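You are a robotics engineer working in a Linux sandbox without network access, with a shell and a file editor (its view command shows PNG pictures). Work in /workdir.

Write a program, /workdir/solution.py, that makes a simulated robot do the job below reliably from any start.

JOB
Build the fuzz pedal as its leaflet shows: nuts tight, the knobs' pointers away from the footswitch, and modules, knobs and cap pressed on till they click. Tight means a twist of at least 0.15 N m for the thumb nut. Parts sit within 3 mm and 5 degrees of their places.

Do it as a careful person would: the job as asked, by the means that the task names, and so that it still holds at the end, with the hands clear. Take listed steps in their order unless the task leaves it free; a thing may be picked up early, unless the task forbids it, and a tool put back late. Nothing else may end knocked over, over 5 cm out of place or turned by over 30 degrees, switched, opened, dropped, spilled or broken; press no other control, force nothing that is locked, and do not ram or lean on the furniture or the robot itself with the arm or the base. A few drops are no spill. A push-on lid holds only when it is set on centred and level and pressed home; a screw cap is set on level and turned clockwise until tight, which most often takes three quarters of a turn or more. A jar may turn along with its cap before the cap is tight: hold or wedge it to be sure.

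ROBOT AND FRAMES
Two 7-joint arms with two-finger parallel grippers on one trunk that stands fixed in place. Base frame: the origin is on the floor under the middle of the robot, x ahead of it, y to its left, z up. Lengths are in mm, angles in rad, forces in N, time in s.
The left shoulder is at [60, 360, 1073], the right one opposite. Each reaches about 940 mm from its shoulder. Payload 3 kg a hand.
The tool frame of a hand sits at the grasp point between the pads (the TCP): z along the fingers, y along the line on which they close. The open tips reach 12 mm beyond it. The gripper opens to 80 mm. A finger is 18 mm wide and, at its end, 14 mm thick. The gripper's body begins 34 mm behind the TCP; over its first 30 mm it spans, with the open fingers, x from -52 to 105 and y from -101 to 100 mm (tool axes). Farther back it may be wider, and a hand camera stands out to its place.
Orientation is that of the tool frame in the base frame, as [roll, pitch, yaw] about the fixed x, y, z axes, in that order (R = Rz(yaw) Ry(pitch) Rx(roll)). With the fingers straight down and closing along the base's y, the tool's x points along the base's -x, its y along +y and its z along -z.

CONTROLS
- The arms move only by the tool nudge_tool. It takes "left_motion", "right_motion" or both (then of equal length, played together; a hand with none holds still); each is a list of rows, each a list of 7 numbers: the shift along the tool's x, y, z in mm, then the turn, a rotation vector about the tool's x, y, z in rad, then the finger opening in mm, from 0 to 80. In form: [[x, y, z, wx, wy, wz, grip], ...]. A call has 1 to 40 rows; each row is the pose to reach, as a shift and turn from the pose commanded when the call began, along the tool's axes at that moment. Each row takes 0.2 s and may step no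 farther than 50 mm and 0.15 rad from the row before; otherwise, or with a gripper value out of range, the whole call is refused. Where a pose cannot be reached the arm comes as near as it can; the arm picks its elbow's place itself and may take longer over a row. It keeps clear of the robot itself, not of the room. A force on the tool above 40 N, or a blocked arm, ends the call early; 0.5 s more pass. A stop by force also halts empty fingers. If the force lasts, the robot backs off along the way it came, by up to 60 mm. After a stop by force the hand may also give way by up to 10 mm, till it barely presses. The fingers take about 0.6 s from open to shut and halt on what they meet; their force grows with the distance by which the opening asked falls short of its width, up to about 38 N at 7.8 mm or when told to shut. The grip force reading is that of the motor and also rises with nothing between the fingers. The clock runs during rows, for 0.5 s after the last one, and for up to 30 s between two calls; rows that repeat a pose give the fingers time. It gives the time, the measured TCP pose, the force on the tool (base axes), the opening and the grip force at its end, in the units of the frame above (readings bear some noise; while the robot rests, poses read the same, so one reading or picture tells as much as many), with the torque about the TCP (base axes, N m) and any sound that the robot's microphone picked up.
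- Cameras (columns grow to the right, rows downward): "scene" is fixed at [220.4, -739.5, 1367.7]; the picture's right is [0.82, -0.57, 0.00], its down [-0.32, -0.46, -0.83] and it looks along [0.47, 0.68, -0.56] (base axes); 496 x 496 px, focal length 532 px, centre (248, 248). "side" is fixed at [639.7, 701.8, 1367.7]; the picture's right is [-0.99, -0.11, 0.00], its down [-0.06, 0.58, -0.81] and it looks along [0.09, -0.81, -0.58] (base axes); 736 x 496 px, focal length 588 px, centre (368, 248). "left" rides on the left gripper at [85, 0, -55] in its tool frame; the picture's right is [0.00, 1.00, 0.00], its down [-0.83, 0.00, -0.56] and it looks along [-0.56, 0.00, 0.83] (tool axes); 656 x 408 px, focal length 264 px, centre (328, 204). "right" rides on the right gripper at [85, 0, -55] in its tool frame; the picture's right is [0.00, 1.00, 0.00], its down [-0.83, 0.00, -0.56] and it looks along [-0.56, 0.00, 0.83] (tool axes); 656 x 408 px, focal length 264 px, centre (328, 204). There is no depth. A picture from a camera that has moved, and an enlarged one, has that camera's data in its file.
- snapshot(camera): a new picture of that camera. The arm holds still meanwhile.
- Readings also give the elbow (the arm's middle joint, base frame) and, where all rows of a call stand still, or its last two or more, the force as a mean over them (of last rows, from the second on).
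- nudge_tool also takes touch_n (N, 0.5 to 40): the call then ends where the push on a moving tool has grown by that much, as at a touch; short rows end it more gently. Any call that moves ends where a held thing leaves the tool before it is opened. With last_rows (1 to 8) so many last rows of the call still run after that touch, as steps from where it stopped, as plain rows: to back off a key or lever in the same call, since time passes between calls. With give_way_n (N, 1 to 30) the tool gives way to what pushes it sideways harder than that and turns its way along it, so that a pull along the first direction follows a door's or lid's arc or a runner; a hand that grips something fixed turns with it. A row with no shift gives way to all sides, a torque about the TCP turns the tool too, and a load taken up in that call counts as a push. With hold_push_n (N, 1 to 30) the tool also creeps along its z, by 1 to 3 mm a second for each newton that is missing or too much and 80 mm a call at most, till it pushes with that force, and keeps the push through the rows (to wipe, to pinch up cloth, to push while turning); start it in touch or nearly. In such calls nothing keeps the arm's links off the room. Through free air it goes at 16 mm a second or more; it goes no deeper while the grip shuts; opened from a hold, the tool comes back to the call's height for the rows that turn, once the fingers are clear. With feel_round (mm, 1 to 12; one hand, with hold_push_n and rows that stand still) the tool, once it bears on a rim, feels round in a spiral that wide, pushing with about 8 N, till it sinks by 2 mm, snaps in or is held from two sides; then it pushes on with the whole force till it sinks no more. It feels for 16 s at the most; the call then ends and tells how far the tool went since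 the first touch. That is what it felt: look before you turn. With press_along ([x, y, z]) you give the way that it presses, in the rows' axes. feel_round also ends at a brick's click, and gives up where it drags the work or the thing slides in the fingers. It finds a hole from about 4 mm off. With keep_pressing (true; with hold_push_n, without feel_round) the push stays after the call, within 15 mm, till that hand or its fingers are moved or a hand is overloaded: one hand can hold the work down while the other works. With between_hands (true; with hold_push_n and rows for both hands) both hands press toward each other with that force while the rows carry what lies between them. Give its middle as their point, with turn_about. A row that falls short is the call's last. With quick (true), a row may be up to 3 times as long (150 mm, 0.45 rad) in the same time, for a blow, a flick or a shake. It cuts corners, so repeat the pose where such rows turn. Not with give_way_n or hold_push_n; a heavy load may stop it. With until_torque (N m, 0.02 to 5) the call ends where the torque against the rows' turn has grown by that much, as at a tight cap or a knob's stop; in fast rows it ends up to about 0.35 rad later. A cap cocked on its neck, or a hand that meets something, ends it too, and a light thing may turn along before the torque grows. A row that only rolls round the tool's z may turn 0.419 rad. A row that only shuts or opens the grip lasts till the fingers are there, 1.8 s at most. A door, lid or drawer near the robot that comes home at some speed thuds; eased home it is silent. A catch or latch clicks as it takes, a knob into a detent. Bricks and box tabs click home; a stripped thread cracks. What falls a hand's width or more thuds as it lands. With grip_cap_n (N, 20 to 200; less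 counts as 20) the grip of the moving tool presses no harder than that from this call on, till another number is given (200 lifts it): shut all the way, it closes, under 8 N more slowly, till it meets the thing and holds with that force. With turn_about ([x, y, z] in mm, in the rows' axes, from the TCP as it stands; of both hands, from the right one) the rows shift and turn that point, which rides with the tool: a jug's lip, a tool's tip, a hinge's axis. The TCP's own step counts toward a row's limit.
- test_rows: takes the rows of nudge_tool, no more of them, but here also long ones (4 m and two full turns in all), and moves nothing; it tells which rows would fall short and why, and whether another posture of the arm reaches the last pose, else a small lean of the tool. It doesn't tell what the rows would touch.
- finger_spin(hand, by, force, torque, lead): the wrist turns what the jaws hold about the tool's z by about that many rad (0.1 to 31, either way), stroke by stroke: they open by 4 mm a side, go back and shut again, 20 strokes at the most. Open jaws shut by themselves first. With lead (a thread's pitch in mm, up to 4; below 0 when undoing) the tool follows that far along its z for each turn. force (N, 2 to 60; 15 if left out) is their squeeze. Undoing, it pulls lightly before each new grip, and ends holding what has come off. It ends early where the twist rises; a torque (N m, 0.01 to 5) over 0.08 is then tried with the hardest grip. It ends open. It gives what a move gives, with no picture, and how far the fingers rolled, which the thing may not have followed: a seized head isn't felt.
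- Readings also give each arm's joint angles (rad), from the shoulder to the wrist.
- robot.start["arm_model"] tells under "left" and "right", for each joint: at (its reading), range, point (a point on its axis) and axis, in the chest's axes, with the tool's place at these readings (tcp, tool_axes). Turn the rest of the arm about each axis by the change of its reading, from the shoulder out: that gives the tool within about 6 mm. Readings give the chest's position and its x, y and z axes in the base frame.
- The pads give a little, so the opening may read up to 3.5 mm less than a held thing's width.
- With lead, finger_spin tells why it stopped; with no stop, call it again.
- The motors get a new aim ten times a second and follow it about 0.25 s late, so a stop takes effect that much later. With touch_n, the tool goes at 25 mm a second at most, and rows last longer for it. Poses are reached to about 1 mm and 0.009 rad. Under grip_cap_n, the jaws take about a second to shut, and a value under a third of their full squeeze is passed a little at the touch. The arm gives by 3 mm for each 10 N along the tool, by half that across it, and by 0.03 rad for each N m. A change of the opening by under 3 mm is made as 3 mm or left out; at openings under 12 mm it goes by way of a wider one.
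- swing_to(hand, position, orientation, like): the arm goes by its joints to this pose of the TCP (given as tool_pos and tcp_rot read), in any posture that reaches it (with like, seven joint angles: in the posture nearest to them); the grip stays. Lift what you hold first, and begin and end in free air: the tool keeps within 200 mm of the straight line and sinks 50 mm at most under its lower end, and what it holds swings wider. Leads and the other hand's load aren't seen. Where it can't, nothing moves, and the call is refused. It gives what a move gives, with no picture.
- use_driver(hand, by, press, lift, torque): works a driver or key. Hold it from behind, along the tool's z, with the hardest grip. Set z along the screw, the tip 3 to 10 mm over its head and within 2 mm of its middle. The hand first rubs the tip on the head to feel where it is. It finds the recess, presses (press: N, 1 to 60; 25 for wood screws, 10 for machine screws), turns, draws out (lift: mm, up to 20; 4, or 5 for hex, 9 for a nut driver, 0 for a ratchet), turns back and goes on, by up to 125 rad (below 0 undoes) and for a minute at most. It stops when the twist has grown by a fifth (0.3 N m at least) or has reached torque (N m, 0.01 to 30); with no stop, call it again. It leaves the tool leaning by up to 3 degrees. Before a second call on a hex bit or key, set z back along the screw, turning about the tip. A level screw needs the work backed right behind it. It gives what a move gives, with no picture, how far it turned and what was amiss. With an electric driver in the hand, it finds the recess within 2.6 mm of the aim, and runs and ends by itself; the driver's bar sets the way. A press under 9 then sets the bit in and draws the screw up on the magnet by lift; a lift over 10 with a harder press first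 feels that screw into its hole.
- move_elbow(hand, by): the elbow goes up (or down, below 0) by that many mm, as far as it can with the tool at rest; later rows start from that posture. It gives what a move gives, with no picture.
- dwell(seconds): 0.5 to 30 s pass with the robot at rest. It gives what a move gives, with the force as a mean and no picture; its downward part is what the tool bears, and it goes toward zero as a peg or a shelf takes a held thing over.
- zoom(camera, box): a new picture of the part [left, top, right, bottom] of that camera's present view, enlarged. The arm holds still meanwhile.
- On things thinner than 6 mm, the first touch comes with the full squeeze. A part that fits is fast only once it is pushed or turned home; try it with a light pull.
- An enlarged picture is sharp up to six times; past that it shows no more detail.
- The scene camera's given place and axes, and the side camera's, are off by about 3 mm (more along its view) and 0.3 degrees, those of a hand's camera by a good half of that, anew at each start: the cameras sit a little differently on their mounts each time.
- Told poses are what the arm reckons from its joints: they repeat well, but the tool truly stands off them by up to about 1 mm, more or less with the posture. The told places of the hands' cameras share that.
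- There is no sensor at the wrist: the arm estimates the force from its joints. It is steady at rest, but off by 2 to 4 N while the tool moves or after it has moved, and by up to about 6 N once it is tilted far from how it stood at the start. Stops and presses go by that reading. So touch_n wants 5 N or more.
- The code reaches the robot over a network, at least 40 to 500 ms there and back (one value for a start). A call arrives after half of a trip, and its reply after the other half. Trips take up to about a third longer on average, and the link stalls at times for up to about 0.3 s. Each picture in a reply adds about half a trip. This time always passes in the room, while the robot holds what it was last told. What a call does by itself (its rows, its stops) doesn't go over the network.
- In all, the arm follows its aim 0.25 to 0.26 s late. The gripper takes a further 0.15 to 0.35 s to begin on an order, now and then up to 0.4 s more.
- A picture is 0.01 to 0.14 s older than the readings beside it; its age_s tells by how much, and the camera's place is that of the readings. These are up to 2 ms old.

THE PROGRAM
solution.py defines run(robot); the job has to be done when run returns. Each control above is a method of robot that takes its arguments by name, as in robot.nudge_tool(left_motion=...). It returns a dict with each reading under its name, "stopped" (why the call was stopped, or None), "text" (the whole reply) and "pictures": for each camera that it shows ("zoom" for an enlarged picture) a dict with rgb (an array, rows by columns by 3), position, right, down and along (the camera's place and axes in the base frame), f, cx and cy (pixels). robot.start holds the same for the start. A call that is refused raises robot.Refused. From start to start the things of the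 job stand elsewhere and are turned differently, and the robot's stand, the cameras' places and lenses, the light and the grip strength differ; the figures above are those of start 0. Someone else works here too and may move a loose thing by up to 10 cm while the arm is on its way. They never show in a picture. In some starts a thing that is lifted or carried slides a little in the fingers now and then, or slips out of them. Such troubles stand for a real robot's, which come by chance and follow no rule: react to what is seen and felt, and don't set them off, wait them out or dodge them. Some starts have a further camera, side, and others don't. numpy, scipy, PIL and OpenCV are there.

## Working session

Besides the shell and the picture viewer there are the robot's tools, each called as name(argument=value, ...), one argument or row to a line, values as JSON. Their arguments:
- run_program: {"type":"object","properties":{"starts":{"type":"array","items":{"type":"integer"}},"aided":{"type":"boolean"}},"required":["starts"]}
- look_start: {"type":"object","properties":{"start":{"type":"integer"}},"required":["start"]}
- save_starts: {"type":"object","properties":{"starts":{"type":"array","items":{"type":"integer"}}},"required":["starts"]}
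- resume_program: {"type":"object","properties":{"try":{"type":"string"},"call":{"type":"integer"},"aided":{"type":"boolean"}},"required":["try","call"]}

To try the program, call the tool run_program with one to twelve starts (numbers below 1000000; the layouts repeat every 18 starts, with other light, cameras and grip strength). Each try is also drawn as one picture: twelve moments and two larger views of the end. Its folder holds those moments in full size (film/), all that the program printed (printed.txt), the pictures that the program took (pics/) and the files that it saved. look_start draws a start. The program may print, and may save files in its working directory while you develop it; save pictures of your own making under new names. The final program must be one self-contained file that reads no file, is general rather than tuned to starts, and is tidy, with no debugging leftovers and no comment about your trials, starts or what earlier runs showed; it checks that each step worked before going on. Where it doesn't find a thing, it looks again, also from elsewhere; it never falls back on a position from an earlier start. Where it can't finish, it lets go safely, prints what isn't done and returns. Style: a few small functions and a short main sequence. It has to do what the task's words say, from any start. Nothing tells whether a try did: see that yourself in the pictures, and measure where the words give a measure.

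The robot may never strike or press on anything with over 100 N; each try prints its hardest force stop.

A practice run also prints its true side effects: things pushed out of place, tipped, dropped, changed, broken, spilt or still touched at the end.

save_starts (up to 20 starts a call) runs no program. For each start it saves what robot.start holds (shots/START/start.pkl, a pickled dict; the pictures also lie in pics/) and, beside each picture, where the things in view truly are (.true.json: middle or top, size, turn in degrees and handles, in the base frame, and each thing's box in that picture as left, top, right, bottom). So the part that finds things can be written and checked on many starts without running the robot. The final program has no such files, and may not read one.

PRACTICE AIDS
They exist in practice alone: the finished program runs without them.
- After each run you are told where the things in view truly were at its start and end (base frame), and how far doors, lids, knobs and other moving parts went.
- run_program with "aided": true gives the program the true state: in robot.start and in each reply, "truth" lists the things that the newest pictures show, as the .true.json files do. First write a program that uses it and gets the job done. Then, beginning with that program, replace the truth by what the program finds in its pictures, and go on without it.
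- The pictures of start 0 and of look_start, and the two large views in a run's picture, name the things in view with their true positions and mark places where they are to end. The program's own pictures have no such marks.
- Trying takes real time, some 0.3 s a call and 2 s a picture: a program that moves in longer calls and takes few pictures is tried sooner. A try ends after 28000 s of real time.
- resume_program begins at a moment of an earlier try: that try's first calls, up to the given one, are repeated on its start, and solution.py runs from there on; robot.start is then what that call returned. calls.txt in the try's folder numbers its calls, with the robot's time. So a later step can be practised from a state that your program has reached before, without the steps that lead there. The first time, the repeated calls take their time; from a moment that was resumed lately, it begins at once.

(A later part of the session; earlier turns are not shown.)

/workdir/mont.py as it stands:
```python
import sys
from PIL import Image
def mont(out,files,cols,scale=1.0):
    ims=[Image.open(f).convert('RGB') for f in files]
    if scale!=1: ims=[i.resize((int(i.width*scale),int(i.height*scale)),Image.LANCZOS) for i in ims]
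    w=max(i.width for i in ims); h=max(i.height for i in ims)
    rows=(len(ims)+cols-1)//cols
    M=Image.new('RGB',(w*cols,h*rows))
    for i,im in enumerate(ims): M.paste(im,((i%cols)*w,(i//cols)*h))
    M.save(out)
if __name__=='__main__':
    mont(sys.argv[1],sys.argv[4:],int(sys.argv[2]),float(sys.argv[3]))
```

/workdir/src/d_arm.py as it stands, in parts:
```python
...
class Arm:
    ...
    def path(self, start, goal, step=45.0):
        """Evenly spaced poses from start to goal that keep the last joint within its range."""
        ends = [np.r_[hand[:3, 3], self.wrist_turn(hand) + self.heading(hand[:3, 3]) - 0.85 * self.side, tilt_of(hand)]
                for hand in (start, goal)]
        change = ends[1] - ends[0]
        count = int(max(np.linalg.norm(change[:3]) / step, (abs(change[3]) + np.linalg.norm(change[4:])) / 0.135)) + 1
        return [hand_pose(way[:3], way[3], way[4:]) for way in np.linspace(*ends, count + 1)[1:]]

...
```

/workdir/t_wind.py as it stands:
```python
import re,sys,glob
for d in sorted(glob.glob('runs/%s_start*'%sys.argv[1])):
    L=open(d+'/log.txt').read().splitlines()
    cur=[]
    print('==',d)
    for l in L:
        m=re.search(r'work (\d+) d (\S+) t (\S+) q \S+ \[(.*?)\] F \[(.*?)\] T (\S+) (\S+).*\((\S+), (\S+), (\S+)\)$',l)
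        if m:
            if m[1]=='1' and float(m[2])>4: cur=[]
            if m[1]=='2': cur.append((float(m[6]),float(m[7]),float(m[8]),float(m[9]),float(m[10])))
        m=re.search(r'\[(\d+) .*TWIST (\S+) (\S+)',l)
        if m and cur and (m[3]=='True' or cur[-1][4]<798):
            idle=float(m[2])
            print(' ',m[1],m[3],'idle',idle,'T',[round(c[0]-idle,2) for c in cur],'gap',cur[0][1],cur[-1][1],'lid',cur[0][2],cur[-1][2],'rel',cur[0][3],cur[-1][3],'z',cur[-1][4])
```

View /workdir/v/a.jpg

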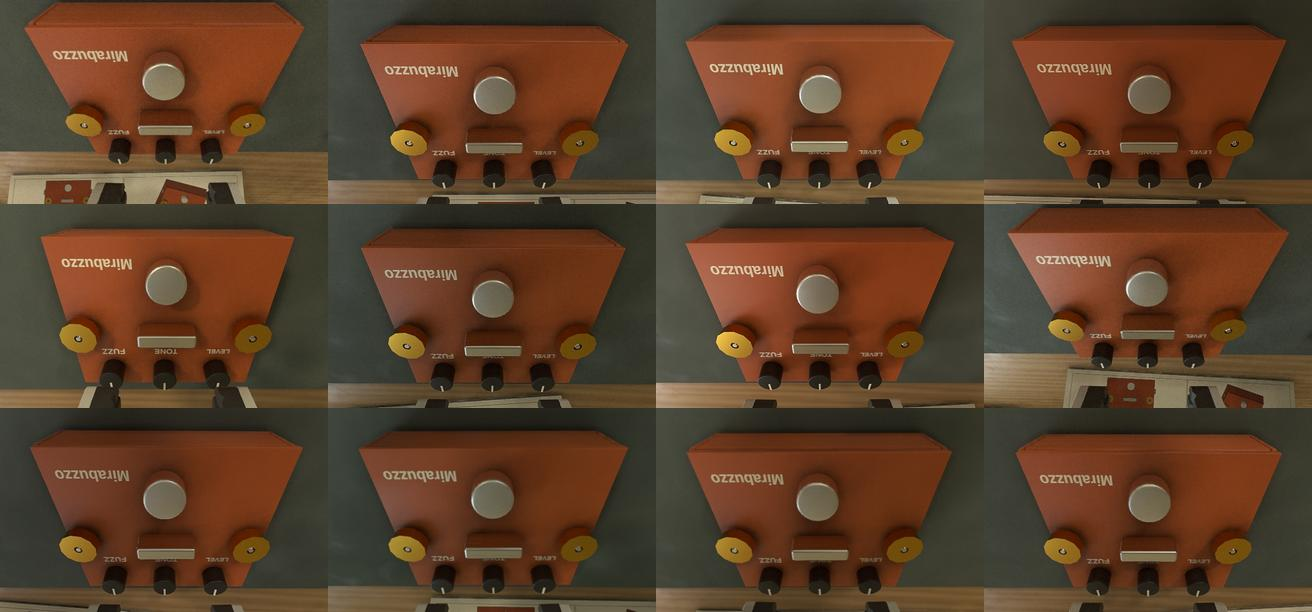

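```bash
cd /workdir; for p in "79 110" "79 502" "80 26" "85 75" "86 251" "86 477" "88 26"; do set -- $p; echo "== $1: $(sed -n "$(($2-12)),$2p" runs/061_start$1/calls.txt | awk '{printf "%s:%s:%s ",$1,$2,substr($4,1,4)}')"; done; ls runs/061_start80/pics | head -30 | tr '\n' ' '
```

```text
== 79: 98:225.3:zoom 99:227.4:nudg 100:229.6:nudg 101:230.8:nudg 102:231.1:zoom 103:233.5:nudg 104:234.7:nudg 105:236.4:nudg 106:238.5:nudg 107:240.1:nudg 108:241.7:nudg 109:245.3:nudg 110:245.7:snap 
== 79: 490:1098.9:nudg 491:1101.3:nudg 492:1102.7:nudg 493:1103.0:zoom 494:1106.2:nudg 495:1106.6:zoom 496:1114.0:nudg 497:1114.3:zoom 498:1120.3:nudg 499:1122.2:nudg 500:1127.0:nudg 501:1128.6:nudg 502:1128.9:snap 
== 80: 14:17.6:zoom 15:17.7:zoom 16:17.8:zoom 17:52.6:nudg 18:57.3:nudg 19:58.9:nudg 20:59.0:zoom 21:64.2:nudg 22:64.2:zoom 23:68.3:nudg 24:69.7:nudg 25:73.5:nudg 26:73.5:snap 
== 85: 63:146.5:nudg 64:146.7:zoom 65:149.2:nudg 66:152.4:nudg 67:154.7:nudg 68:154.8:zoom 69:156.8:nudg 70:158.8:nudg 71:158.9:zoom 72:160.9:nudg 73:162.3:nudg 74:166.6:nudg 75:166.7:snap 
== 86: 239:422.3:nudg 240:424.1:nudg 241:425.1:nudg 242:425.2:zoom 243:427.4:nudg 244:428.5:nudg 245:429.4:nudg 246:430.9:nudg 247:432.7:nudg 248:434.1:nudg 249:435.4:nudg 250:439.8:nudg 251:439.9:snap 
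== 86: 465:890.2:zoom 466:891.9:nudg 467:893.7:nudg 468:895.2:nudg 469:895.3:zoom 470:897.0:nudg 471:898.1:nudg 472:899.6:nudg 473:901.3:nudg 474:902.7:nudg 475:904.3:nudg 476:908.7:nudg 477:908.7:snap 
== 88: 14:19.8:zoom 15:20.1:zoom 16:20.4:zoom 17:55.4:nudg 18:60.1:nudg 19:62.2:nudg 20:62.4:zoom 21:67.9:nudg 22:68.1:zoom 23:72.0:nudg 24:74.0:nudg 25:78.2:nudg 26:78.3:snap 
000_left.json 000_left.png 000_right.json 000_right.png 000_scene.json 000_scene.png 000_side.json 000_side.png 004_zoom.json 004_zoom.png 005_left.json 005_left.png 006_zoom.json 006_zoom.png 007_zoom.json 007_zoom.png 008_zoom.json 008_zoom.png 009_zoom.json 009_zoom.png 013_zoom.json 013_zoom.png 014_right.json 014_right.png 015_zoom.json 015_zoom.png 016_zoom.json 016_zoom.png 017_zoom.json 017_zoom.png 
```

```bash
cd /workdir; f(){ ls runs/061_start$1/pics/$(printf %03d $(($2+1)))_*.png; }; python mont.py v/a.jpg 4 0.5 $(f 79 102) $(f 79 110) $(f 79 495) $(f 79 497) $(f 80 20) $(f 80 22) $(f 85 68) $(f 85 71) $(f 86 242) $(f 86 251) $(f 86 469) $(f 86 477) $(f 88 20) $(f 88 22)
```

```text
ls: cannot access 'runs/061_start79/pics/103_*.png': No such file or directory
ls: cannot access 'runs/061_start79/pics/111_*.png': No such file or directory
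ls: cannot access 'runs/061_start79/pics/498_*.png': No such file or directory
ls: cannot access 'runs/061_start80/pics/021_*.png': No such file or directory
ls: cannot access 'runs/061_start80/pics/023_*.png': No such file or directory
ls: cannot access 'runs/061_start85/pics/069_*.png': No such file or directory
ls: cannot access 'runs/061_start85/pics/072_*.png': No such file or directory
ls: cannot access 'runs/061_start86/pics/243_*.png': No such file or directory
ls: cannot access 'runs/061_start86/pics/470_*.png': No such file or directory
ls: cannot access 'runs/061_start88/pics/021_*.png': No such file or directory
ls: cannot access 'runs/061_start88/pics/023_*.png': No such file or directory
```

View /workdir/v/a.jpg

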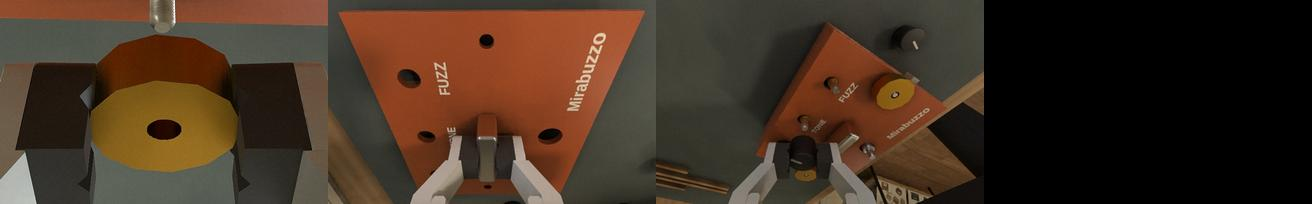

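```bash
cd /workdir; cat > picof.py <<'EOF'
import sys,glob,os
def picof(run,call):
    calls=[l.split() for l in open(f'runs/{run}/calls.txt')]
    idx=[int(c[0]) for c in calls if c[-1] in('zoom','snapshot')]
    pics=[p for p in sorted(glob.glob(f'runs/{run}/pics/*.png')) if not os.path.basename(p).startswith('000')]
    assert len(idx)==len(pics),(len(idx),len(pics))
    return pics[idx.index(call)]
if __name__=='__main__':
    for a in sys.argv[2:]:
        s,c=a.split(':'); print(picof(f'{sys.argv[1]}_start{s}',int(c)))
EOF
python mont.py v/a.jpg 4 0.5 $(python picof.py 061 79:102 79:110 79:495 79:497 80:20 80:22 85:68 85:71 86:242 86:251 86:469 86:477 88:20 88:22)
```

```text
(no output)
```

View /workdir/v/a.jpg

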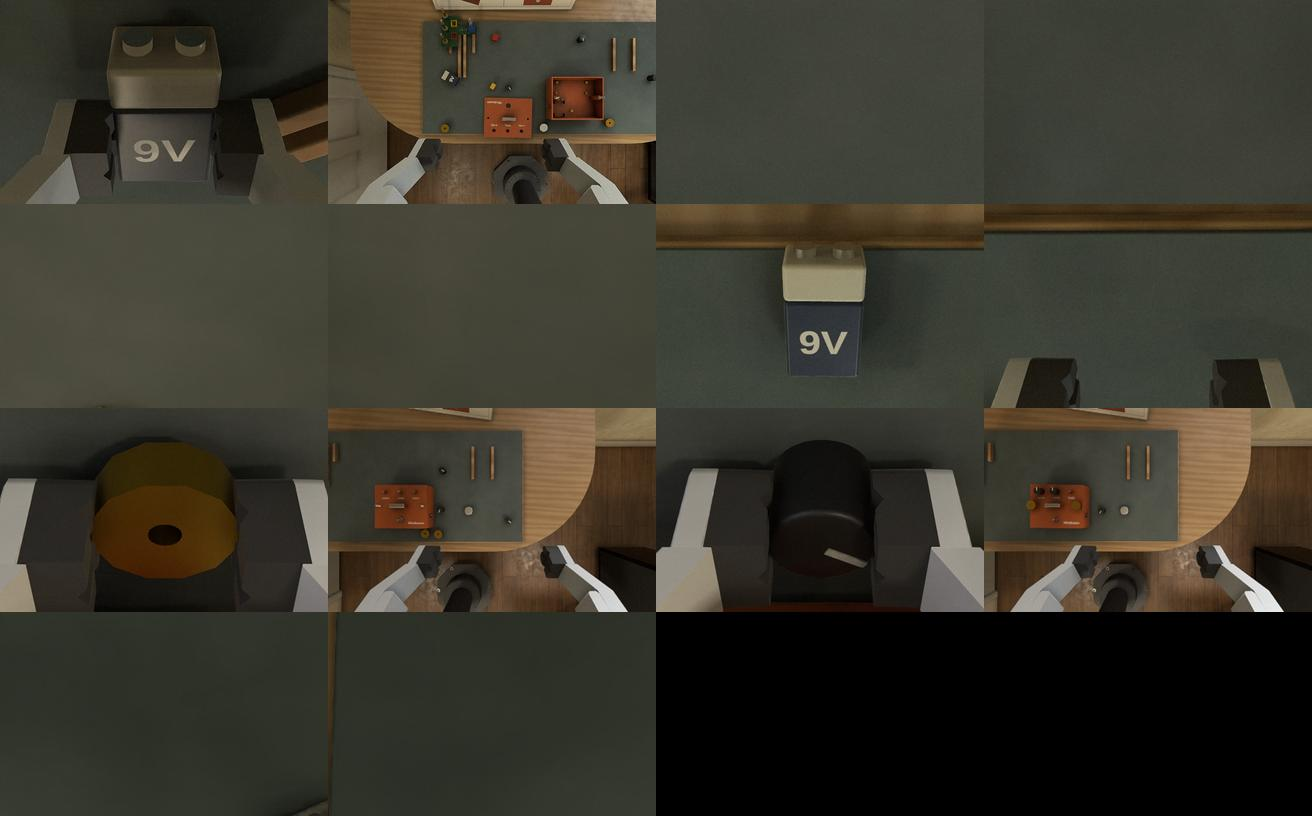

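```bash
cd /workdir; python t_wind.py 060 | grep -v False; cat src/a_geom.py src/b_parts.py
```

```text
== runs/060_start66
  383 True idle -0.04 T [0.13, 0.16, 0.3, 0.26, 0.25, 0.56] gap 22.4 22.6 lid -92.0 -92.0 rel 89.0 71.0 z 797.0
  489 True idle 0.08 T [0.22, 0.26, 0.43, 0.47] gap 22.4 22.6 lid -90.0 -90.0 rel 334.0 323.0 z 797.0
== runs/060_start72
  364 True idle -0.09 T [0.29, 0.35, 0.38] gap 22.1 22.3 lid -94.0 -94.0 rel 61.0 54.0 z 797.0
  466 True idle -0.08 T [0.35, 0.62, 0.65] gap 22.4 22.5 lid -91.0 -91.0 rel 287.0 281.0 z 797.0
import re
from collections import namedtuple
from contextlib import suppress
from copy import copy
from itertools import islice, product, takewhile

import cv2
import numpy as np
from scipy import ndimage
from scipy.optimize import linprog
from scipy.spatial.transform import Rotation

UP = np.array([0.0, 0.0, 1.0])


class Trouble(Exception):
    """A step did not go as planned."""


class Stuck(Exception):
    """The job cannot be finished."""


def required(value, lack):
    if not value:
        raise Trouble(lack)
    return value


# ---------------------------------------------------------------- poses

def unit(v):
    return v / (np.linalg.norm(v, axis=-1, keepdims=True) + 1e-12)


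def frame(place=(0, 0, 0), turn=(0, 0, 0)):
    """4 x 4 pose from a position and a rotation vector."""
    pose = np.eye(4)
    pose[:3, :3] = Rotation.from_rotvec(turn).as_matrix()
    pose[:3, 3] = place
    return pose


def level(place, yaw=0.0):
    return frame(place, yaw * UP)


def apply(pose, points):
    return np.asarray(points, float) @ pose[:3, :3].T + pose[:3, 3]


def inverse(pose):
    return np.linalg.inv(pose)


def turn_of(pose):
    return Rotation.from_matrix(pose[:3, :3]).as_rotvec()


def angle_between(pose, other):
    return np.linalg.norm(turn_of(inverse(pose) @ other))


def yaw_of(pose):
    return np.arctan2(pose[1, 0] - pose[0, 1], pose[0, 0] + pose[1, 1])


def lean_of(pose):
    return np.arccos(np.clip(pose[2, 2], -1, 1))


def shifted(pose, by):
    return frame(by) @ pose


def turned(pose, turn):
    """The pose turned about its own origin by a rotation vector in base axes."""
    result = frame(turn=turn) @ pose
    result[:3, 3] = pose[:3, 3]
    return result


def squared(pose):
    """The pose tipped till its steepest axis is plumb."""
    axis = pose[:3, np.abs(pose[2, :3]).argmax()]
    return turned(pose, Rotation.align_vectors(np.sign(axis[2]) * UP, axis)[0].as_rotvec())


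# ---------------------------------------------------------------- shapes

class Solid:
    """Convex body between two rings of corners, with points sampled along its edges.

    A smooth body has no creases in its side and no rounding at its foot."""

    def __init__(self, low, high, colour, rounding=0.0, smooth=False, flat=0):
        low, high = np.array(low, float), np.array(high, float)
        self.low, self.high, self.colour, self.flat = low, high, colour, flat
        self.corners = np.vstack([low, high])
        ahead = np.roll(np.arange(len(low)), -1)
        sides = unit(np.cross(low[ahead] - low, high - low))
        self.normals = np.vstack([sides, UP, -UP])
        self.reach = (self.normals @ self.corners.T).max(axis=1)
        step = np.clip(np.ptp(self.corners, axis=0).max() / 24, 0.8, 3.0)
        self.edges = []
        for i, j in enumerate(ahead):
            if flat:
                self.sample(high[i], high[j], flat * UP, flat * UP, 0.0, True, step)
                continue
            self.sample(high[i], high[j], sides[i], UP, rounding, True, step)
            self.sample(low[i], low[j], sides[i], -UP, rounding * (not smooth), True, step)
            self.sample(low[j], high[j], sides[i], sides[j], rounding * (not smooth), not smooth, step)

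    def sample(self, start, end, face, other, rounding, crease, step):
        length = np.linalg.norm(end - start)
        count = max(1, round(length / step))
        inset = rounding * (face + other) / (1 + face @ other)
        for share in (np.arange(count) + 0.5) / count:
            point = start + share * (end - start) - inset
            self.edges.append([*point, *(end - start) / length, *face, *other, rounding, crease, length / count])

    def filling(self, step):
        """Points spread through the body."""
        limits = zip(self.corners.min(axis=0), self.corners.max(axis=0))
        axes = [np.linspace(low, high, int(np.ceil((high - low) / step)) + 1) for low, high in limits]
        points = np.stack(np.meshgrid(*axes), axis=-1).reshape(-1, 3)
        return np.vstack([self.corners, points[(points @ self.normals.T < self.reach + 0.01).all(axis=1)]])

    def blocks(self, points, eye):
        """Which of the points this body hides from the eye."""
        room = self.reach - 0.1 - points @ self.normals.T
        rate = (eye - points) @ self.normals.T
        share = room / np.where(np.abs(rate) < 1e-9, 1e-9, rate)
        enter = np.where(rate < 0, share, 0).max(axis=1)
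        return np.maximum(enter, 0) < np.where(rate >= 0, share, 1).min(axis=1)


def box(x, y, z, colour, rounding=0.0, flat=0):
    """Box between the limits x, y and z; flat makes it a mere marking that faces up (1) or down (-1)."""
    (x0, x1), (y0, y1) = sorted(x), sorted(y)
    ring = [(x0, y0), (x1, y0), (x1, y1), (x0, y1)]
    return Solid([(*c, z[0]) for c in ring], [(*c, z[1]) for c in ring], colour, rounding, flat=flat)


def rod(x, y, radius, z, colour, rounding=0.0, sides=24, top=None, flat=0):
    """Upright cylinder or, with another radius at its top, a cone."""
    angles = (np.arange(sides) + 0.5) * 2 * np.pi / sides
    rings = [[(x + r * np.cos(a), y + r * np.sin(a), height) for a in angles]
             for r, height in ((radius, z[0]), (top or radius, z[1]))]
    return Solid(*rings, colour, rounding, smooth=sides > 12, flat=flat)


def hole(x, y, radius, z, facing=1):
    return rod(x, y, radius, (z - 0.01, z), None, flat=facing)


class Shape:
    """A rigid thing made of solids."""

    def __init__(self, solids):
        self.solids = solids
        self.bodies = [solid for solid in solids if not solid.flat]
        self.edges = np.vstack([solid.edges for solid in solids])
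        self.owner = np.concatenate([[i] * len(solid.edges) for i, solid in enumerate(solids)])
        self.rank = np.arange(len(self.edges)) * 0.618034 % 1
        self.corners = np.vstack([solid.corners for solid in solids])
        self.middle = (self.corners.min(axis=0) + self.corners.max(axis=0)) / 2
        self.radius = np.linalg.norm(self.corners - self.middle, axis=1).max()
        self.filling = np.vstack([solid.filling(np.clip(self.radius / 12, 3, 20)) for solid in solids])
        self.patches = [(solid.colour, 0.7 * corner + 0.3 * solid.corners.mean(axis=0)) for solid in solids
                        if solid.colour for corner in solid.corners[::len(solid.corners) // 8]]

    def nears(self, points, margin):
        """Whether any of the points lies within a margin of the shape."""
        return any((points @ solid.normals.T < solid.reach + margin).all(axis=1).any() for solid in self.bodies)

    def hides(self, pose, points, eye):
        back = inverse(pose)
        points, eye = apply(back, points), apply(back, eye)
        hidden = np.zeros(len(points), bool)
        near = np.linalg.norm(np.cross(unit(points - eye), self.middle - eye), axis=1) < self.radius
        for solid in self.bodies if near.any() else ():
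            hidden[near] |= solid.blocks(points[near], eye)
        return hidden

    def contours(self, pose, eye, gap):
        """Edge points seen from the eye, about gap apart, with their directions and sharpness."""
        eye = apply(inverse(pose), eye)
        point, along, face, other = (self.edges[:, i:i + 3] for i in (0, 3, 6, 9))
        rounding, crease = self.edges[:, 12:13], self.edges[:, 13] > 0
        view = unit(eye - point)
        facing = [(side * view).sum(axis=1) > 0 for side in (face, other)]
        outline = facing[0] != facing[1]
        across = unit(np.cross(along, view))
        across *= np.sign((across * (face + other)).sum(axis=1, keepdims=True))
        point = point + rounding * np.where(outline[:, None], across, unit(face + other))
        index = np.flatnonzero((outline | (facing[0] & crease)) & (self.rank * gap < self.edges[:, 14]))
        for i, solid in enumerate(self.solids):
            if not solid.flat:
                index = index[~solid.blocks(point[index], eye) | (self.owner[index] == i)]
        sharp = np.where(outline, 1, 1 / (1 + (rounding[:, 0] / 0.8) ** 4))
        return apply(pose, point[index]), along[index] @ pose[:3, :3].T, sharp[index]


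# ---------------------------------------------------------------- the kit
# Every part has its origin in the middle of its underside, z up. In the pedal, x runs from
# the footswitch to the knobs and y to the left.

STUDS = [(2.0, 60.5), (2.0, -60.5)]
SHAFTS = [(40.0, 42.0), (40.0, 0.0), (40.0, -42.0)]
SWITCH = (-37.0, 0.0)
SOCKETS = {"red": (16.0, 21.0), "yellow": (16.0, -21.0)}


def peg(place, radius, tip, z):
    """A rod that narrows to its tip."""
    return [rod(*place, radius, z[:2], None), rod(*place, radius, z[1:], None, top=tip)]


def stud_solids(base):
    return [solid for stud in STUDS for solid in peg(stud, 2.55, 1.55, np.add(base, (39, 54.4, 55.9)))]


def shaft_solids(base):
    z = np.add(base, (12.8, 21.3, 32.3, 33.6, 42, 44))
    solids = [rod(*SWITCH, 6, z[[1, 3]], None), *peg(SWITCH, 3.5, 2.7, z[3:])]
    for shaft in SHAFTS:
        solids += [rod(*shaft, 3.85, z[[0, 2]], None), *peg(shaft, 2.85, 2.25, z[[2, 4, 5]])]
    return solids


def case_solids():
    solids = [box((-58, 58), (-70, 70), (0.5, 6), "orange"), rod(*SWITCH, 4, (6, 12), None)]
    for side in (-1, 1):
        solids += [box((-60, 60), (side * 69.3, side * 72.5), (0, 39), "orange", 0.8),
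                   box((side * 56.8, side * 60), (-72.5, 72.5), (0, 39), "orange", 0.8),
                   rod(16, side * 44, 4, (6, 12), None), rod(16, side * 44, 1.5, (12, 19), None),
                   rod(48, side * 44, 4, (6, 12), None),
                   box((-29.7 + side * 24.5, -29.7 + side * 26.5), (22, 54), (6, 14), None)]
        solids += [box((x, x + 10), (38 + side * 14, 38 + side * 16), (6, 14), None) for x in (-54.2, -15.2)]
    return solids + [rod(*stud, 6, (6, 39), None) for stud in STUDS] + stud_solids(0)


def board_solids():
    solids = [box((4.1, 53.8), (-51.8, 51.8), (0, 1.8), "green"), box((-50.8, 4.1), (-13.9, 13.9), (0, 1.8), "green"),
              box((-46, -28), (-9, 9), (1.8, 21.3), "blue", 0.5), hole(16, 44, 2.2, 1.8), hole(16, -44, 2.2, 1.8),
              *(rod(*shaft, 8.1, (1.8, 12.8), None) for shaft in SHAFTS), *shaft_solids(0)]
    for colour, (x, y) in SOCKETS.items():
        for side in (-1, 1):
            solids += [box((x + side * 6.3, x + side * 8.4), (y - 10.45, y + 10.45), (1.8, 6.7), colour),
                       box((x - 6.3, x + 6.3), (y + side * 8.35, y + side * 10.45), (1.8, 6.7), colour)]
    return solids


def lid_solids(bottom):
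    return [box((-60, 60), (-72.5, 72.5), (bottom, 3), "orange"), box((-3, 7), (-20, 20), (3, 21.5), None, 1.5),
            hole(*SWITCH, 7.25, 3), *(hole(*shaft, 5.2, 3) for shaft in SHAFTS),
            *(hole(*stud, 2.95, 3) for stud in STUDS)]


def mat_solids():
    rests = [((74, 130), 210), ((0, 130), 237), ((0, 130), 253), ((74, 130), 280), ((20, 120), -215), ((20, 120), -275)]
    return [box((-172.5, 172.5), (-367.5, 367.5), (-8, 0), "grey"),
            *(box(x, (y - 4, y + 4), (0, 8), None) for x, y in rests)]


SHAPES = {
    "mat": Shape(mat_solids()),
    "case": Shape(case_solids()),
    "board": Shape(board_solids()),
    "lid": Shape(lid_solids(0)),
    "shut case": Shape(lid_solids(-39) + stud_solids(-39) + shaft_solids(-27)),
    "battery": Shape([box((-24, 8), (-13.2, 13.2), (0, 17.1), "blue", 1.4),
                      box((8, 21.4), (-13.2, 13.2), (0, 17.1), "pale", 1.4)]),
    "red": Shape([box((-6.05, 6.05), (-8, 8), (0, 19), "red", 1.2)]),
    "yellow": Shape([box((-6.05, 6.05), (-8, 8), (0, 19), "yellow", 1.2)]),
    "nut": Shape([rod(0, 0, 12.55, (4, 13), "yellow", sides=12), rod(0, 0, 7, (0, 4), None),
                  hole(0, 0, 2.8, 13), hole(0, 0, 2.8, 0, -1)]),
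    "knob": Shape([rod(0, 0, 9.4, (0, 16.5), "dark", 1.1),
                   box((0.9, 8.9), (-0.85, 0.85), (16.5, 16.6), "pale", flat=1), hole(0, 0, 3.1, 0, -1)]),
    "cap": Shape([rod(0, 0, 12.05, (0, 13.15), "pale", 1.4), hole(0, 0, 3.7, 0, -1)]),
}
# The mouths of the bores, by which the ends of a round part are told apart.
BORES = {kind: Shape([solid for solid in SHAPES[kind].solids if solid.flat and not solid.colour])
         for kind in ("nut", "knob", "cap")}
# For each part, in the leaflet's order: what it sits on, its places in the pedal, how far over
# a place it begins to engage and how far over it it first bears, and what makes it fast.
Seat = namedtuple("Seat", "owner places entry bears fixing")
SEATS = {"battery": Seat("case", [(-29.75, 38, 6)], 8, 2, None),
         "board": Seat("case", [(0, 0, 12)], 7, 0, None),
         "red": Seat("board", [(*SOCKETS["red"], 13.8)], 5, 0.2, "snap"),
         "yellow": Seat("board", [(*SOCKETS["yellow"], 13.8)], 5, 0.2, "snap"),
         "lid": Seat("case", [(0, 0, 39)], 17, 0, None),
         "nut": Seat("lid", [(*stud, 42) for stud in STUDS], 14, 5.2, "thread"),
         "knob": Seat("lid", [(*shaft, 44) for shaft in SHAFTS], 12, 1.2, "snap"),
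         "cap": Seat("lid", [(*SWITCH, 46.2)], 10, 1.2, "snap")}
KIT = ["case", "lid", "board", "battery", "nut", "nut", "red", "yellow", "cap", "knob", "knob", "knob"]
MAIN_COLOUR = {"case": "orange", "lid": "orange", "board": "green", "battery": "blue", "red": "red",
               "yellow": "yellow", "nut": "yellow", "cap": "pale", "knob": "dark"}


def spins(count, repeats=1):
    """Turns about z, evenly spread over the share of a circle after which a part looks the same."""
    return [level((0, 0, 0), 2 * np.pi * i / count / repeats) for i in range(count)]


def spun(turns, *rests):
    return [turn @ rest for turn, rest in product(turns, rests)]


UPRIGHT, LYING, INVERTED, _ = QUARTERS = [frame(turn=(0, i * np.pi / 2, 0)) for i in range(4)]
EDGEWAYS = frame(turn=(np.pi / 2, 0, 0))
MODULE_RESTS = spun(spins(12, 2), LYING, UPRIGHT, EDGEWAYS)
# The ways in which a part may lie on the table.
RESTS = {"case": spins(90), "lid": spins(90), "board": spins(72), "red": MODULE_RESTS, "yellow": MODULE_RESTS,
         "battery": spun(spins(48), UPRIGHT, EDGEWAYS) + spun(spins(12, 2), *QUARTERS[1::2]),
         "nut": spun(spins(3, 12), UPRIGHT, INVERTED) + spun(spins(24), LYING),
         "knob": [INVERTED] + spun(spins(24), UPRIGHT, *spun([LYING], *spins(3))),
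         "cap": [UPRIGHT, INVERTED] + spun(spins(24), frame(turn=(0, np.radians(85), 0)))}
LEANS = [frame(turn=lean * spin[:3, 0]) for lean, count in ((0.25, 6), (0.5, 12), (0.75, 12)) for spin in spins(count)]
# The poses in which a part looks the same. A module does so upside down, but snaps in only one way up.
MODULE_TWINS = spun(spins(2), UPRIGHT, frame((0, 0, 19), (0, np.pi, 0)))
TWINS = {"red": MODULE_TWINS, "yellow": MODULE_TWINS, "nut": spins(12), "cap": spins(12)}


def resting(shape, turn, place):
    """The pose of a shape that is turned so, with its middle over the place and its lowest point on it."""
    corners = apply(turn, shape.corners)
    return shifted(turn, place - np.r_[apply(turn, shape.middle)[:2], corners[:, 2].min()])


class Part:
    def __init__(self, kind, pose):
        self.kind, self.shape, self.pose, self.twins = kind, SHAPES[kind], pose, TWINS.get(kind, [UPRIGHT])
        self.mounted = self.covered = self.wedged = False

    def at(self, pose):
        moved = copy(self)
        moved.pose = pose
        return moved

    @property
    def ends(self):
        """One twin for each end that may be the upper one."""
        return {round(twin[2, 2]): twin for twin in self.twins}.values()

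    @property
    def inverted(self):
        return all((self.pose @ end)[2, 2] < -0.5 for end in self.ends)

    @property
    def middle(self):
        return apply(self.pose, self.shape.middle)


class Relief:
    """The height of whatever stands on the table, on a grid of 2 mm, with a slope for the leaflet behind the mat."""

    def __init__(self, mat, parts):
        behind = np.arange(350, 1150, 2) - mat.pose[0, 3] - 230
        self.heights = np.tile(mat.pose[2, 3] - 8 + 2 * behind.clip(0), (800, 1)).astype(np.float32)
        bodies = [apply(part.pose, solid.corners) for part in [mat, *parts] for solid in part.shape.bodies]
        for corners in sorted(bodies, key=lambda corners: corners[:, 2].max()):
            cv2.fillConvexPoly(self.heights, cv2.convexHull(self.cells(corners)), corners[:, 2].max())
        self.grown = {}

    @staticmethod
    def cells(points):
        return np.clip(np.round((points[..., :2] - (350, -800)) / 2), 0, (399, 799)).astype(np.int32)

    def under(self, points, margin=0):
        """The greatest height within the margin around each point."""
        if margin not in self.grown:
            disc = cv2.getStructuringElement(cv2.MORPH_ELLIPSE, (margin | 1, margin | 1))
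            self.grown[margin] = cv2.dilate(self.heights, disc)
        cells = self.cells(points)
        return self.grown[margin][cells[..., 1], cells[..., 0]]

    def clearance(self, points, margin):
        return (points[..., 2] - self.under(points, margin)).min(axis=-1)

    def support(self, shape, pose):
        """The pose tipped and lowered till the shape rests on the relief."""
        centre, points = apply(pose, shape.middle), apply(pose, shape.filling)
        x, y, _ = (points - centre).T
        rise, *tilt = linprog([1, 0, 0], np.c_[-np.ones(len(x)), -y, x], points[:, 2] - self.under(points),
                              bounds=[(None, None), (-0.5, 0.5), (-0.5, 0.5)]).x
        return frame(centre + rise * UP, (*tilt, 0)) @ shifted(pose, -centre)

    def settle(self, part):
        """The pose of a resting part, with the small error in its seen height taken out."""
        gap = self.clearance(apply(part.pose, part.shape.filling), 0)
        return shifted(part.pose, -np.clip(gap, -2.5, 2.5) * UP)
```

```bash
cd /workdir; cat src/c_view.py src/e_find.py
```

```text
# ---------------------------------------------------------------- pictures

class View:
    """A picture with its camera's pose and whatever stands in front of it."""

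    def __init__(self, rgb, f, centre, pose, grey, screens=()):
        self.rgb, self.f, self.centre, self.pose, self.grey = rgb, f, np.array(centre), pose, grey
        self.eye, self.size, self.screens = pose[:3, 3], np.array(rgb.shape[1::-1]), list(screens)
        red, green, blue = cv2.split(np.log(rgb.astype(np.float32) + 20))
        tones = cv2.merge([(red + green + blue) * 0.2, red - green, (red + green) / 2 - blue])
        self.tones = cv2.GaussianBlur(tones, (0, 0), 0.8)

    def project(self, points):
        local = (points - self.eye) @ self.pose[:3, :3]
        return self.centre + self.f * local[..., :2] / np.maximum(local[..., 2:], 1.0)

    def scale(self, point):
        """Pixels per millimetre at a point."""
        return self.f / max((point - self.eye) @ self.pose[:3, 2], 1.0)

    def ground(self, pixels, height):
        """Where the rays through pixels meet the level plane at a height."""
        slope = (np.asarray(pixels, float) - self.centre) / self.f
        rays = slope @ self.pose[:3, :2].T + self.pose[:3, 2]
        return self.eye + rays * (height - self.eye[2]) / np.minimum(rays[..., 2:], -1e-3)

    def window(self, point, half, grain):
        """The square that reaches half around a point, at one pixel for each grain millimetres."""
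        factor, side = 1 / (grain * self.scale(point)), 2 * int(half / grain) + 1
        shift = side // 2 - factor * self.project(point)
        smooth = cv2.GaussianBlur(self.rgb, (0, 0), max(0.4 / factor, 0.3))
        rgb = cv2.warpAffine(smooth, np.c_[factor * np.eye(2), shift], (side, side), borderMode=cv2.BORDER_REPLICATE)
        return View(rgb, self.f * factor, self.centre * factor + shift, self.pose, self.grey, self.screens)

    def shows(self, points, margin=3):
        pixels = self.project(points)
        seen = ((pixels > margin) & (pixels < self.size - 1 - margin)).all(axis=1)
        for shape, pose in self.screens:
            seen[seen] = ~shape.hides(pose, points[seen], self.eye)
        return seen

    def colours(self, grain):
        """Masks of the kit's colours, judged against the grey of the mat."""
        smooth = cv2.GaussianBlur(self.rgb.astype(np.float32), (0, 0), 1.0)
        red, green, blue = cv2.split(np.log((smooth + 8) / (self.grey + 8)))
        redness, yellowness, light = red - green, green - blue, (red + green + blue) / 3
        coarse = cv2.resize(light, None, fx=grain / 6, fy=grain / 6, interpolation=cv2.INTER_AREA)
        light = light - cv2.resize(ndimage.median_filter(coarse, 9), light.shape[::-1])
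        neutral = (np.abs(redness) < 0.23) & (np.abs(yellowness + 0.08) < 0.25)
        return {"orange": (redness > 0.48) & (redness < 0.92) & (yellowness < 0.8), "red": redness > 0.8,
                "yellow": (yellowness > 0.7) & (redness > 0) & (redness < 0.55),
                "green": (redness < -0.14) & (yellowness > 0.15), "blue": (yellowness < -0.14) & (redness < 0.2),
                "pale": neutral & (light > 0.2), "dark": neutral & (light < -0.1),
                "grey": np.hypot(redness, yellowness) < 0.12}

    def contours(self, shape, pose, gap=0.0):
        """Visible edge points of a shape, their pixels, the normals there and their sharpness."""
        points, along, sharp = shape.contours(pose, self.eye, gap)
        seen = self.shows(points)
        pixels = self.project(points[seen])
        tangent = unit(self.project(points[seen] + 0.1 * along[seen]) - pixels)
        return points[seen], pixels, tangent[:, ::-1] * (1, -1), sharp[seen]

    def edge_offsets(self, pixels, normals, reach):
        """For each pixel, how far along its normal the likeliest edge lies, and its contrast."""
        steps = np.arange(-np.ceil(reach) - 2, np.ceil(reach) + 2.1, 0.5)
        profile = 0
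        for aside in (-1.5, 0.0, 1.5):
            middle = pixels + aside * normals[:, ::-1] * (1, -1)
            grid = (middle[:, None] + steps[:, None] * normals[:, None]).astype(np.float32)
            profile += cv2.remap(self.tones, grid, None, cv2.INTER_LINEAR, borderMode=cv2.BORDER_REPLICATE) / 3
        slope = np.linalg.norm(profile[:, 4:] - profile[:, :-4], axis=2)
        before, at, after, steps = slope[:, :-2], slope[:, 1:-1], slope[:, 2:], steps[3:-3]
        merit = np.sqrt(at) * (at >= before) * (at > after) * np.exp(-(steps / reach) ** 2)
        rows, best = np.arange(len(pixels)), merit.argmax(axis=1)
        before, at, after = before[rows, best], at[rows, best], after[rows, best]
        fraction = np.clip((after - before) / (4 * at - 2 * before - 2 * after + 1e-9), -1, 1)
        return steps[best] + 0.5 * fraction, at * (merit[rows, best] > 0)


def fit(shape, pose, views, spread, reach=2.5, axes=np.eye(3)):
    """Moves a shape till its edges lie on those in the views; gives its pose and how well it matches.

    spread tells how far the given pose may be off, in mm along and in rad about the axes."""
    centre, stiffness = apply(pose, shape.middle), 1 / np.square(spread)
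    change, fitted = np.zeros(6), pose
    for reach in np.geomspace(reach, 0.4, 8):
        normal, pull, matches = np.diag(stiffness), -stiffness * change, []
        for view in views:
            scale = view.scale(centre)
            points, pixels, normals, sharp = view.contours(shape, fitted, 2 / scale)
            if len(points) < 8:
                continue
            offsets, contrast = view.edge_offsets(pixels, normals, max(1.5, reach * scale))
            grain, strength = max(0.15, 0.35 / scale), np.clip(contrast / 0.1, 0, 1) ** 2
            weight = strength * sharp / (1 + (offsets / max(0.6, 0.4 * reach * scale)) ** 2) ** 2
            weight *= 60 / max(len(points), 120) / grain ** 2
            lean = ((pixels - view.centre) * normals).sum(axis=1) / view.f
            across = np.c_[normals, -lean] @ view.pose[:3, :3].T
            rates = np.hstack([across @ axes, np.cross(points - centre, across) @ axes])
            normal = normal + rates.T @ (rates * weight[:, None])
            pull = pull + rates.T @ (weight * offsets / scale)
            near = np.abs(offsets) < (2 + shape.radius / 70) * grain * scale
            matches.append(strength * near @ sharp / max(sharp.sum(), 20))
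        change = change + np.linalg.solve(normal, pull)
        fitted = frame(centre + axes @ change[:3], axes @ change[3:]) @ shifted(pose, -centre)
    return fitted, min(matches, default=0)


def best_fit(shape, guesses, *details):
    return max((fit(shape, guess, *details) for guess in guesses), key=lambda result: result[1])


def sweep(shape, pose, view, spans, axes=np.eye(3)):
    """Slides a shape along the first two axes and turns it about the third to where it lies most on edges.

    It tries a grid of poses for each of the spans in turn."""
    for span in spans:
        centre, steps, options = apply(pose, shape.middle), np.linspace(-span, span, 21), [(0, pose)]
        points, _, normals, sharp = view.contours(shape, pose, 5 / view.scale(centre))
        blur = span * view.scale(centre) / 25
        smooth = cv2.GaussianBlur(view.tones, (0, 0), blur) * np.hypot(blur, 2)
        slopes = [cv2.Sobel(smooth, -1, *way, ksize=3) / 4 for way in ((1, 0), (0, 1))]
        shifts = np.array(list(product(steps, steps))) @ axes[:, :2].T
        for step in steps if len(points) else ():
            turn = frame(centre, step / shape.radius * axes[:, 2]) @ frame(-centre)
            pixels = view.project(apply(turn, points) + shifts[:, None]).astype(np.float32)
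            across = sum(cv2.remap(slope, pixels, None, cv2.INTER_LINEAR) * normal[:, None]
                         for slope, normal in zip(slopes, normals.T))
            contrast = (across ** 2).sum(axis=2)
            ratings = contrast / (contrast + 0.01) @ sharp
            options.append((ratings.max(), shifted(turn @ pose, shifts[ratings.argmax()])))
        _, pose = max(options, key=lambda option: option[0])
    return pose


class Search:
    """Slides poses of a shape over a view, by span at most, and rates them by edges and colours."""

    def __init__(self, shape, view, middle, span):
        self.shape, self.grain = shape, max(0.7, shape.radius / 45)
        self.view = view.window(middle, 1.15 * shape.radius + span + 4 * self.grain, self.grain)
        self.slide = int(span / self.grain)
        slopes = [cv2.Sobel(self.view.tones, cv2.CV_32F, *way, ksize=3) / 4 for way in ((1, 0), (0, 1))]
        maps = self.view.colours(self.grain)
        for way, angle in enumerate(np.arange(8) * np.pi / 8):
            slope = np.linalg.norm(slopes[0] * np.cos(angle) + slopes[1] * np.sin(angle), axis=2)
            maps[way] = slope / (slope + 0.1)
        self.maps = {name: np.pad(values.astype(np.float32), self.slide) for name, values in maps.items()}

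    def mean(self, names, pixels):
        side, spots = 2 * self.slide + 1, np.clip(pixels.round().astype(int), 0, self.view.size - 1)
        windows = (self.maps[name][v:v + side, u:u + side] for name, (u, v) in zip(names, spots))
        return sum(windows, np.zeros((side, side), np.float32)) / max(len(names), 8)

    def rate(self, pose):
        """The best rating of a pose, and the pose slid to where it earns that."""
        view, centre = self.view, apply(pose, self.shape.middle)
        _, pixels, normals, _ = view.contours(self.shape, pose, 2.5 * self.grain)
        ways = np.round(np.arctan2(normals[:, 1], normals[:, 0]) * 8 / np.pi).astype(int) % 8
        colours, patches = zip(*self.shape.patches)
        edges, colours = self.mean(ways, pixels), self.mean(colours, view.project(apply(pose, patches)))
        best = np.unravel_index((edges + 0.25 * colours).argmax(), edges.shape)
        place = view.ground(view.project(centre) + best[::-1] - self.slide, centre[2])
        return edges[best] + 0.6 * colours[best], shifted(pose, place - centre)

    def best(self, poses):
        return max(map(self.rate, poses), key=lambda entry: entry[0])

    def leaders(self, poses, count):
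        """The few best rated poses that differ in their turn, and the best one that has its ends swapped."""
        rated, kept = sorted(map(self.rate, poses), key=lambda entry: -entry[0]), []
        for rating, pose in takewhile(lambda entry: entry[0] > rated[0][0] - count / 30 and len(kept) < count, rated):
            if all(angle_between(pose, other) > 1.8 / count for _, other in kept):
                kept.append((rating, pose))
        swapped = [entry for entry in rated if lean_of(inverse(entry[1]) @ rated[0][1]) > 2.8]
        return kept + swapped[:1]

    def prop(self, pose, relief):
        """The best rating and pose near the given one in which the shape rests on a relief."""
        for _ in range(3):
            rating, pose = self.best(relief.support(self.shape, turned(pose, yaw * UP)) for yaw in (-0.06, 0, 0.06))
        return rating, pose

    def climb(self, rating, pose):
        """Tilts, turns and raises a pose for as long as its rating grows."""
        for step in np.array([3, 3, 1.5, 1.5, 1.5, 1.5, 1]) * self.grain:
            centre = apply(pose, self.shape.middle)
            turns = [frame(centre, axis * step / self.shape.radius * 1.5) @ shifted(pose, -centre)
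                     for axis in np.vstack([np.eye(3), -np.eye(3)])]
            raised = [shifted(pose, way * step * unit(self.view.eye - centre)) for way in (-2, 2)]
            rating, pose = self.best([pose] + turns + (raised if self.shape.radius > 20 else []))
        return rating, pose


# ---------------------------------------------------------------- finding things

TABLE = 745.0
PEDAL_SPREAD = [2, 2, 0.12, 0.0007, 0.0007, 0.02]


def mat_grey(view):
    """The colour of the mat, which is the least red of the large things in the middle of the table."""
    points = np.array([(x, y, TABLE) for x in range(590, 920, 10) for y in range(-250, 250, 10)])
    columns, rows = view.project(points[view.shows(points)]).astype(int).T
    colours = cv2.blur(view.rgb, (5, 5))[rows, columns].astype(float)
    warmth = colours[:, 0] / (colours[:, 2] + 1)
    return colours[np.abs(warmth - np.percentile(warmth, 35)) < 0.15].mean(axis=0)


def find_mat(views):
    cells = np.stack(np.meshgrid(np.arange(500, 1000, 2), np.arange(-640, 640, 2), TABLE), axis=-1)[:, :, 0]
    votes = sum(cv2.remap(view.colours(0.6)["grey"] - np.float32(0.25), view.project(cells).astype(np.float32),
                          None, cv2.INTER_NEAREST) for view in views)
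    sums = cv2.blur(votes, (173, 368), borderType=cv2.BORDER_CONSTANT)
    guess = level(cells[np.unravel_index(sums.argmax(), sums.shape)])
    pose, _ = fit(SHAPES["mat"], guess, views, [20, 20, 10, 0.002, 0.002, 0.03], reach=8)
    return Part("mat", level(pose[:3, 3], yaw_of(pose)))


def colour_spots(kind, view, known, height, count, atop):
    """The places in a view where a part's colour is densest.

    The known parts are left out or, to find what lies atop them, only their solids that could pass for it."""
    shape, grain = SHAPES[kind], (view.eye[2] - height) / view.f
    mask, size = view.colours(grain)[MAIN_COLOUR[kind]].astype(np.float32), int(shape.radius / grain)
    for part in known:
        for solid in part.shape.bodies:
            if not atop or solid.colour in (None, MAIN_COLOUR[kind]):
                outline = cv2.convexHull(view.project(apply(part.pose, solid.corners)).astype(np.int32))
                cv2.fillConvexPoly(mask, outline, 0)
                cv2.polylines(mask, [outline], True, 0, int((2 if atop else 6) / grain))
    density, spots = cv2.blur(cv2.blur(mask, (size, size)), (size, size)), []
    while len(spots) < count and density.max() > 0.12:
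        pixel = np.array(np.unravel_index(density.argmax(), density.shape))[::-1]
        cv2.circle(density, pixel, int(1.3 * size), 0, -1)
        place = view.ground(pixel, height + shape.middle[2])
        if 555 < place[0] < 980 and abs(place[1]) < 570 and view.shows(place[None])[0]:
            spots.append(place)
    return spots


def bore_merit(kind, pose, view):
    """Positive where a bore that faces the camera is seen, negative where it is missing."""
    if kind not in BORES or len(view.contours(BORES[kind], pose)[0]) < 8:
        return 0
    _, match = fit(BORES[kind], pose, [view], [0.3] * 3 + [0.01] * 3, 0.8)
    return min(match - 0.4, 0.2) * min(1.5, 3 * abs(unit(view.eye - pose[:3, 3]) @ pose[:3, 2]))


def oddness(kind, pose):
    """How unlikely it is that a part lies so: all but the modules mostly stand upright."""
    return 0 if kind in SOCKETS else 0.3 * np.sin(lean_of(pose)) + 0.1 * (lean_of(pose) > 2)


def locate(kind, view, middle, span, relief, expected=None):
    """Looks for a part that rests on the relief within span of a point; gives a rating, the match and its pose.

    A small part is sought more thoroughly where it is expected in a certain pose."""
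    def add(guesses, uneven):
        for rating, pose in guesses:
            pose, match = fit(shape, pose, [view], spread_on(uneven), max(2.0, shape.radius / 20))
            rating += bore_merit(kind, pose, view) if thorough else -oddness(kind, pose)
            hidden = max(0, 0.7 - view.shows(apply(pose, shape.filling)).mean())
            options.append((rating + match - uneven * 3 / shape.radius - 2 * hidden, match, pose))

    def best():
        return max(options, key=lambda option: option[0])

    shape, options = SHAPES[kind], []
    small = shape.radius < 30
    thorough = small and expected is not None
    ground = np.median(relief.under(middle + shape.filling - shape.middle))
    place = view.ground(view.project(middle), ground + shape.middle[2]) - shape.middle[2] * UP
    search = Search(shape, view, place + shape.middle[2] * UP, span)
    flats = search.leaders((resting(shape, rest, place) for rest in RESTS[kind]), 16 if small else 3)
    add(flats, False)
    if expected is not None:
        add([search.rate(expected)], is_uneven(shape, expected, relief))
    for rating, pose in flats[:3]:
        if best()[1] < 0.78 and is_uneven(shape, pose, relief):
            propped = search.prop(pose, relief)
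            add([propped, search.climb(*propped), search.climb(rating, pose)], True)
    if thorough and best()[1] < (0.85 if is_uneven(shape, best()[2], relief) else 0.6):
        add(search.leaders((resting(shape, turn, place) for turn in spun(LEANS, *RESTS[kind])), 8), True)
    return best()


def track(part, view):
    """The pose of a large part that may have been moved by a hand's width or, less likely, swung round."""
    search, options = Search(part.shape, view, part.middle, 125), []
    for yaws in np.split(np.linspace(-np.pi / 4, 7 * np.pi / 4, 160), 4):
        rating, pose = search.best(turned(part.pose, yaw * UP) for yaw in yaws)
        pose, match = fit(part.shape, sweep(part.shape, pose, view, [12, 4]), [view], PEDAL_SPREAD)
        options.append((rating + match - 0.04 * angle_between(pose, part.pose), pose))
    return max(options, key=lambda option: option[0])[1]


def refind(part, view, spread, axes=np.eye(3)):
    """The exact pose of a part that may have slid along the first two axes or turned about the third."""
    pose, match = fit(part.shape, part.pose, [view], spread, 1.5, axes)
    for spans, enough in (([4], 0.9), ([min(24, 0.6 * part.shape.radius), 4], 0.52)):
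        if match < enough:
            other, rival = fit(part.shape, sweep(part.shape, part.pose, view, spans, axes), [view], spread, 1.0, axes)
            pose, match = (other, rival) if rival > match + 0.08 else (pose, match)
    required(match > 0.4, f"the {part.kind} is not seen where it should be")
    return pose


def is_uneven(shape, pose, relief):
    return np.ptp(relief.under(apply(pose, shape.filling), 9)) > 1


def spread_on(uneven):
    return [4, 4, 4, 0.1, 0.1, 0.2] if uneven else [4, 4, 1, 0.007, 0.007, 0.2]


def find_parts(kind, count, views, mat, known, misses=()):
    """The likeliest parts of a kind in the views, other than the known ones, each with its rating.

    Places where a closer look has missed such a part count for less."""
    shape, relief, options, found = SHAPES[kind], Relief(mat, known), [], []
    for atop, view in product({False, any(part.mounted for part in known)}, views):
        for spot in colour_spots(kind, view, known, mat.pose[2, 3], count + (1 if shape.radius > 20 else 4), atop):
            if spot[1] * np.sign(view.eye[1]) > -120 and (not atop or relief.under(spot, 12) > mat.pose[2, 3] + 1):
                rating, _, pose = locate(kind, view, spot, max(10, 0.45 * shape.radius), relief)
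                missed = sum(miss.kind == kind and np.linalg.norm((miss.pose - pose)[:3, 3]) < 20 for miss in misses)
                options.append((rating - 0.3 * missed - 0.2 * atop, pose))
    for rating, pose in sorted(options, key=lambda option: -option[0]):
        part = Part(kind, pose)
        if all(np.linalg.norm(part.middle - other.middle) > 1.3 * shape.radius for _, other in found):
            found.append((rating, part))
    return found
```

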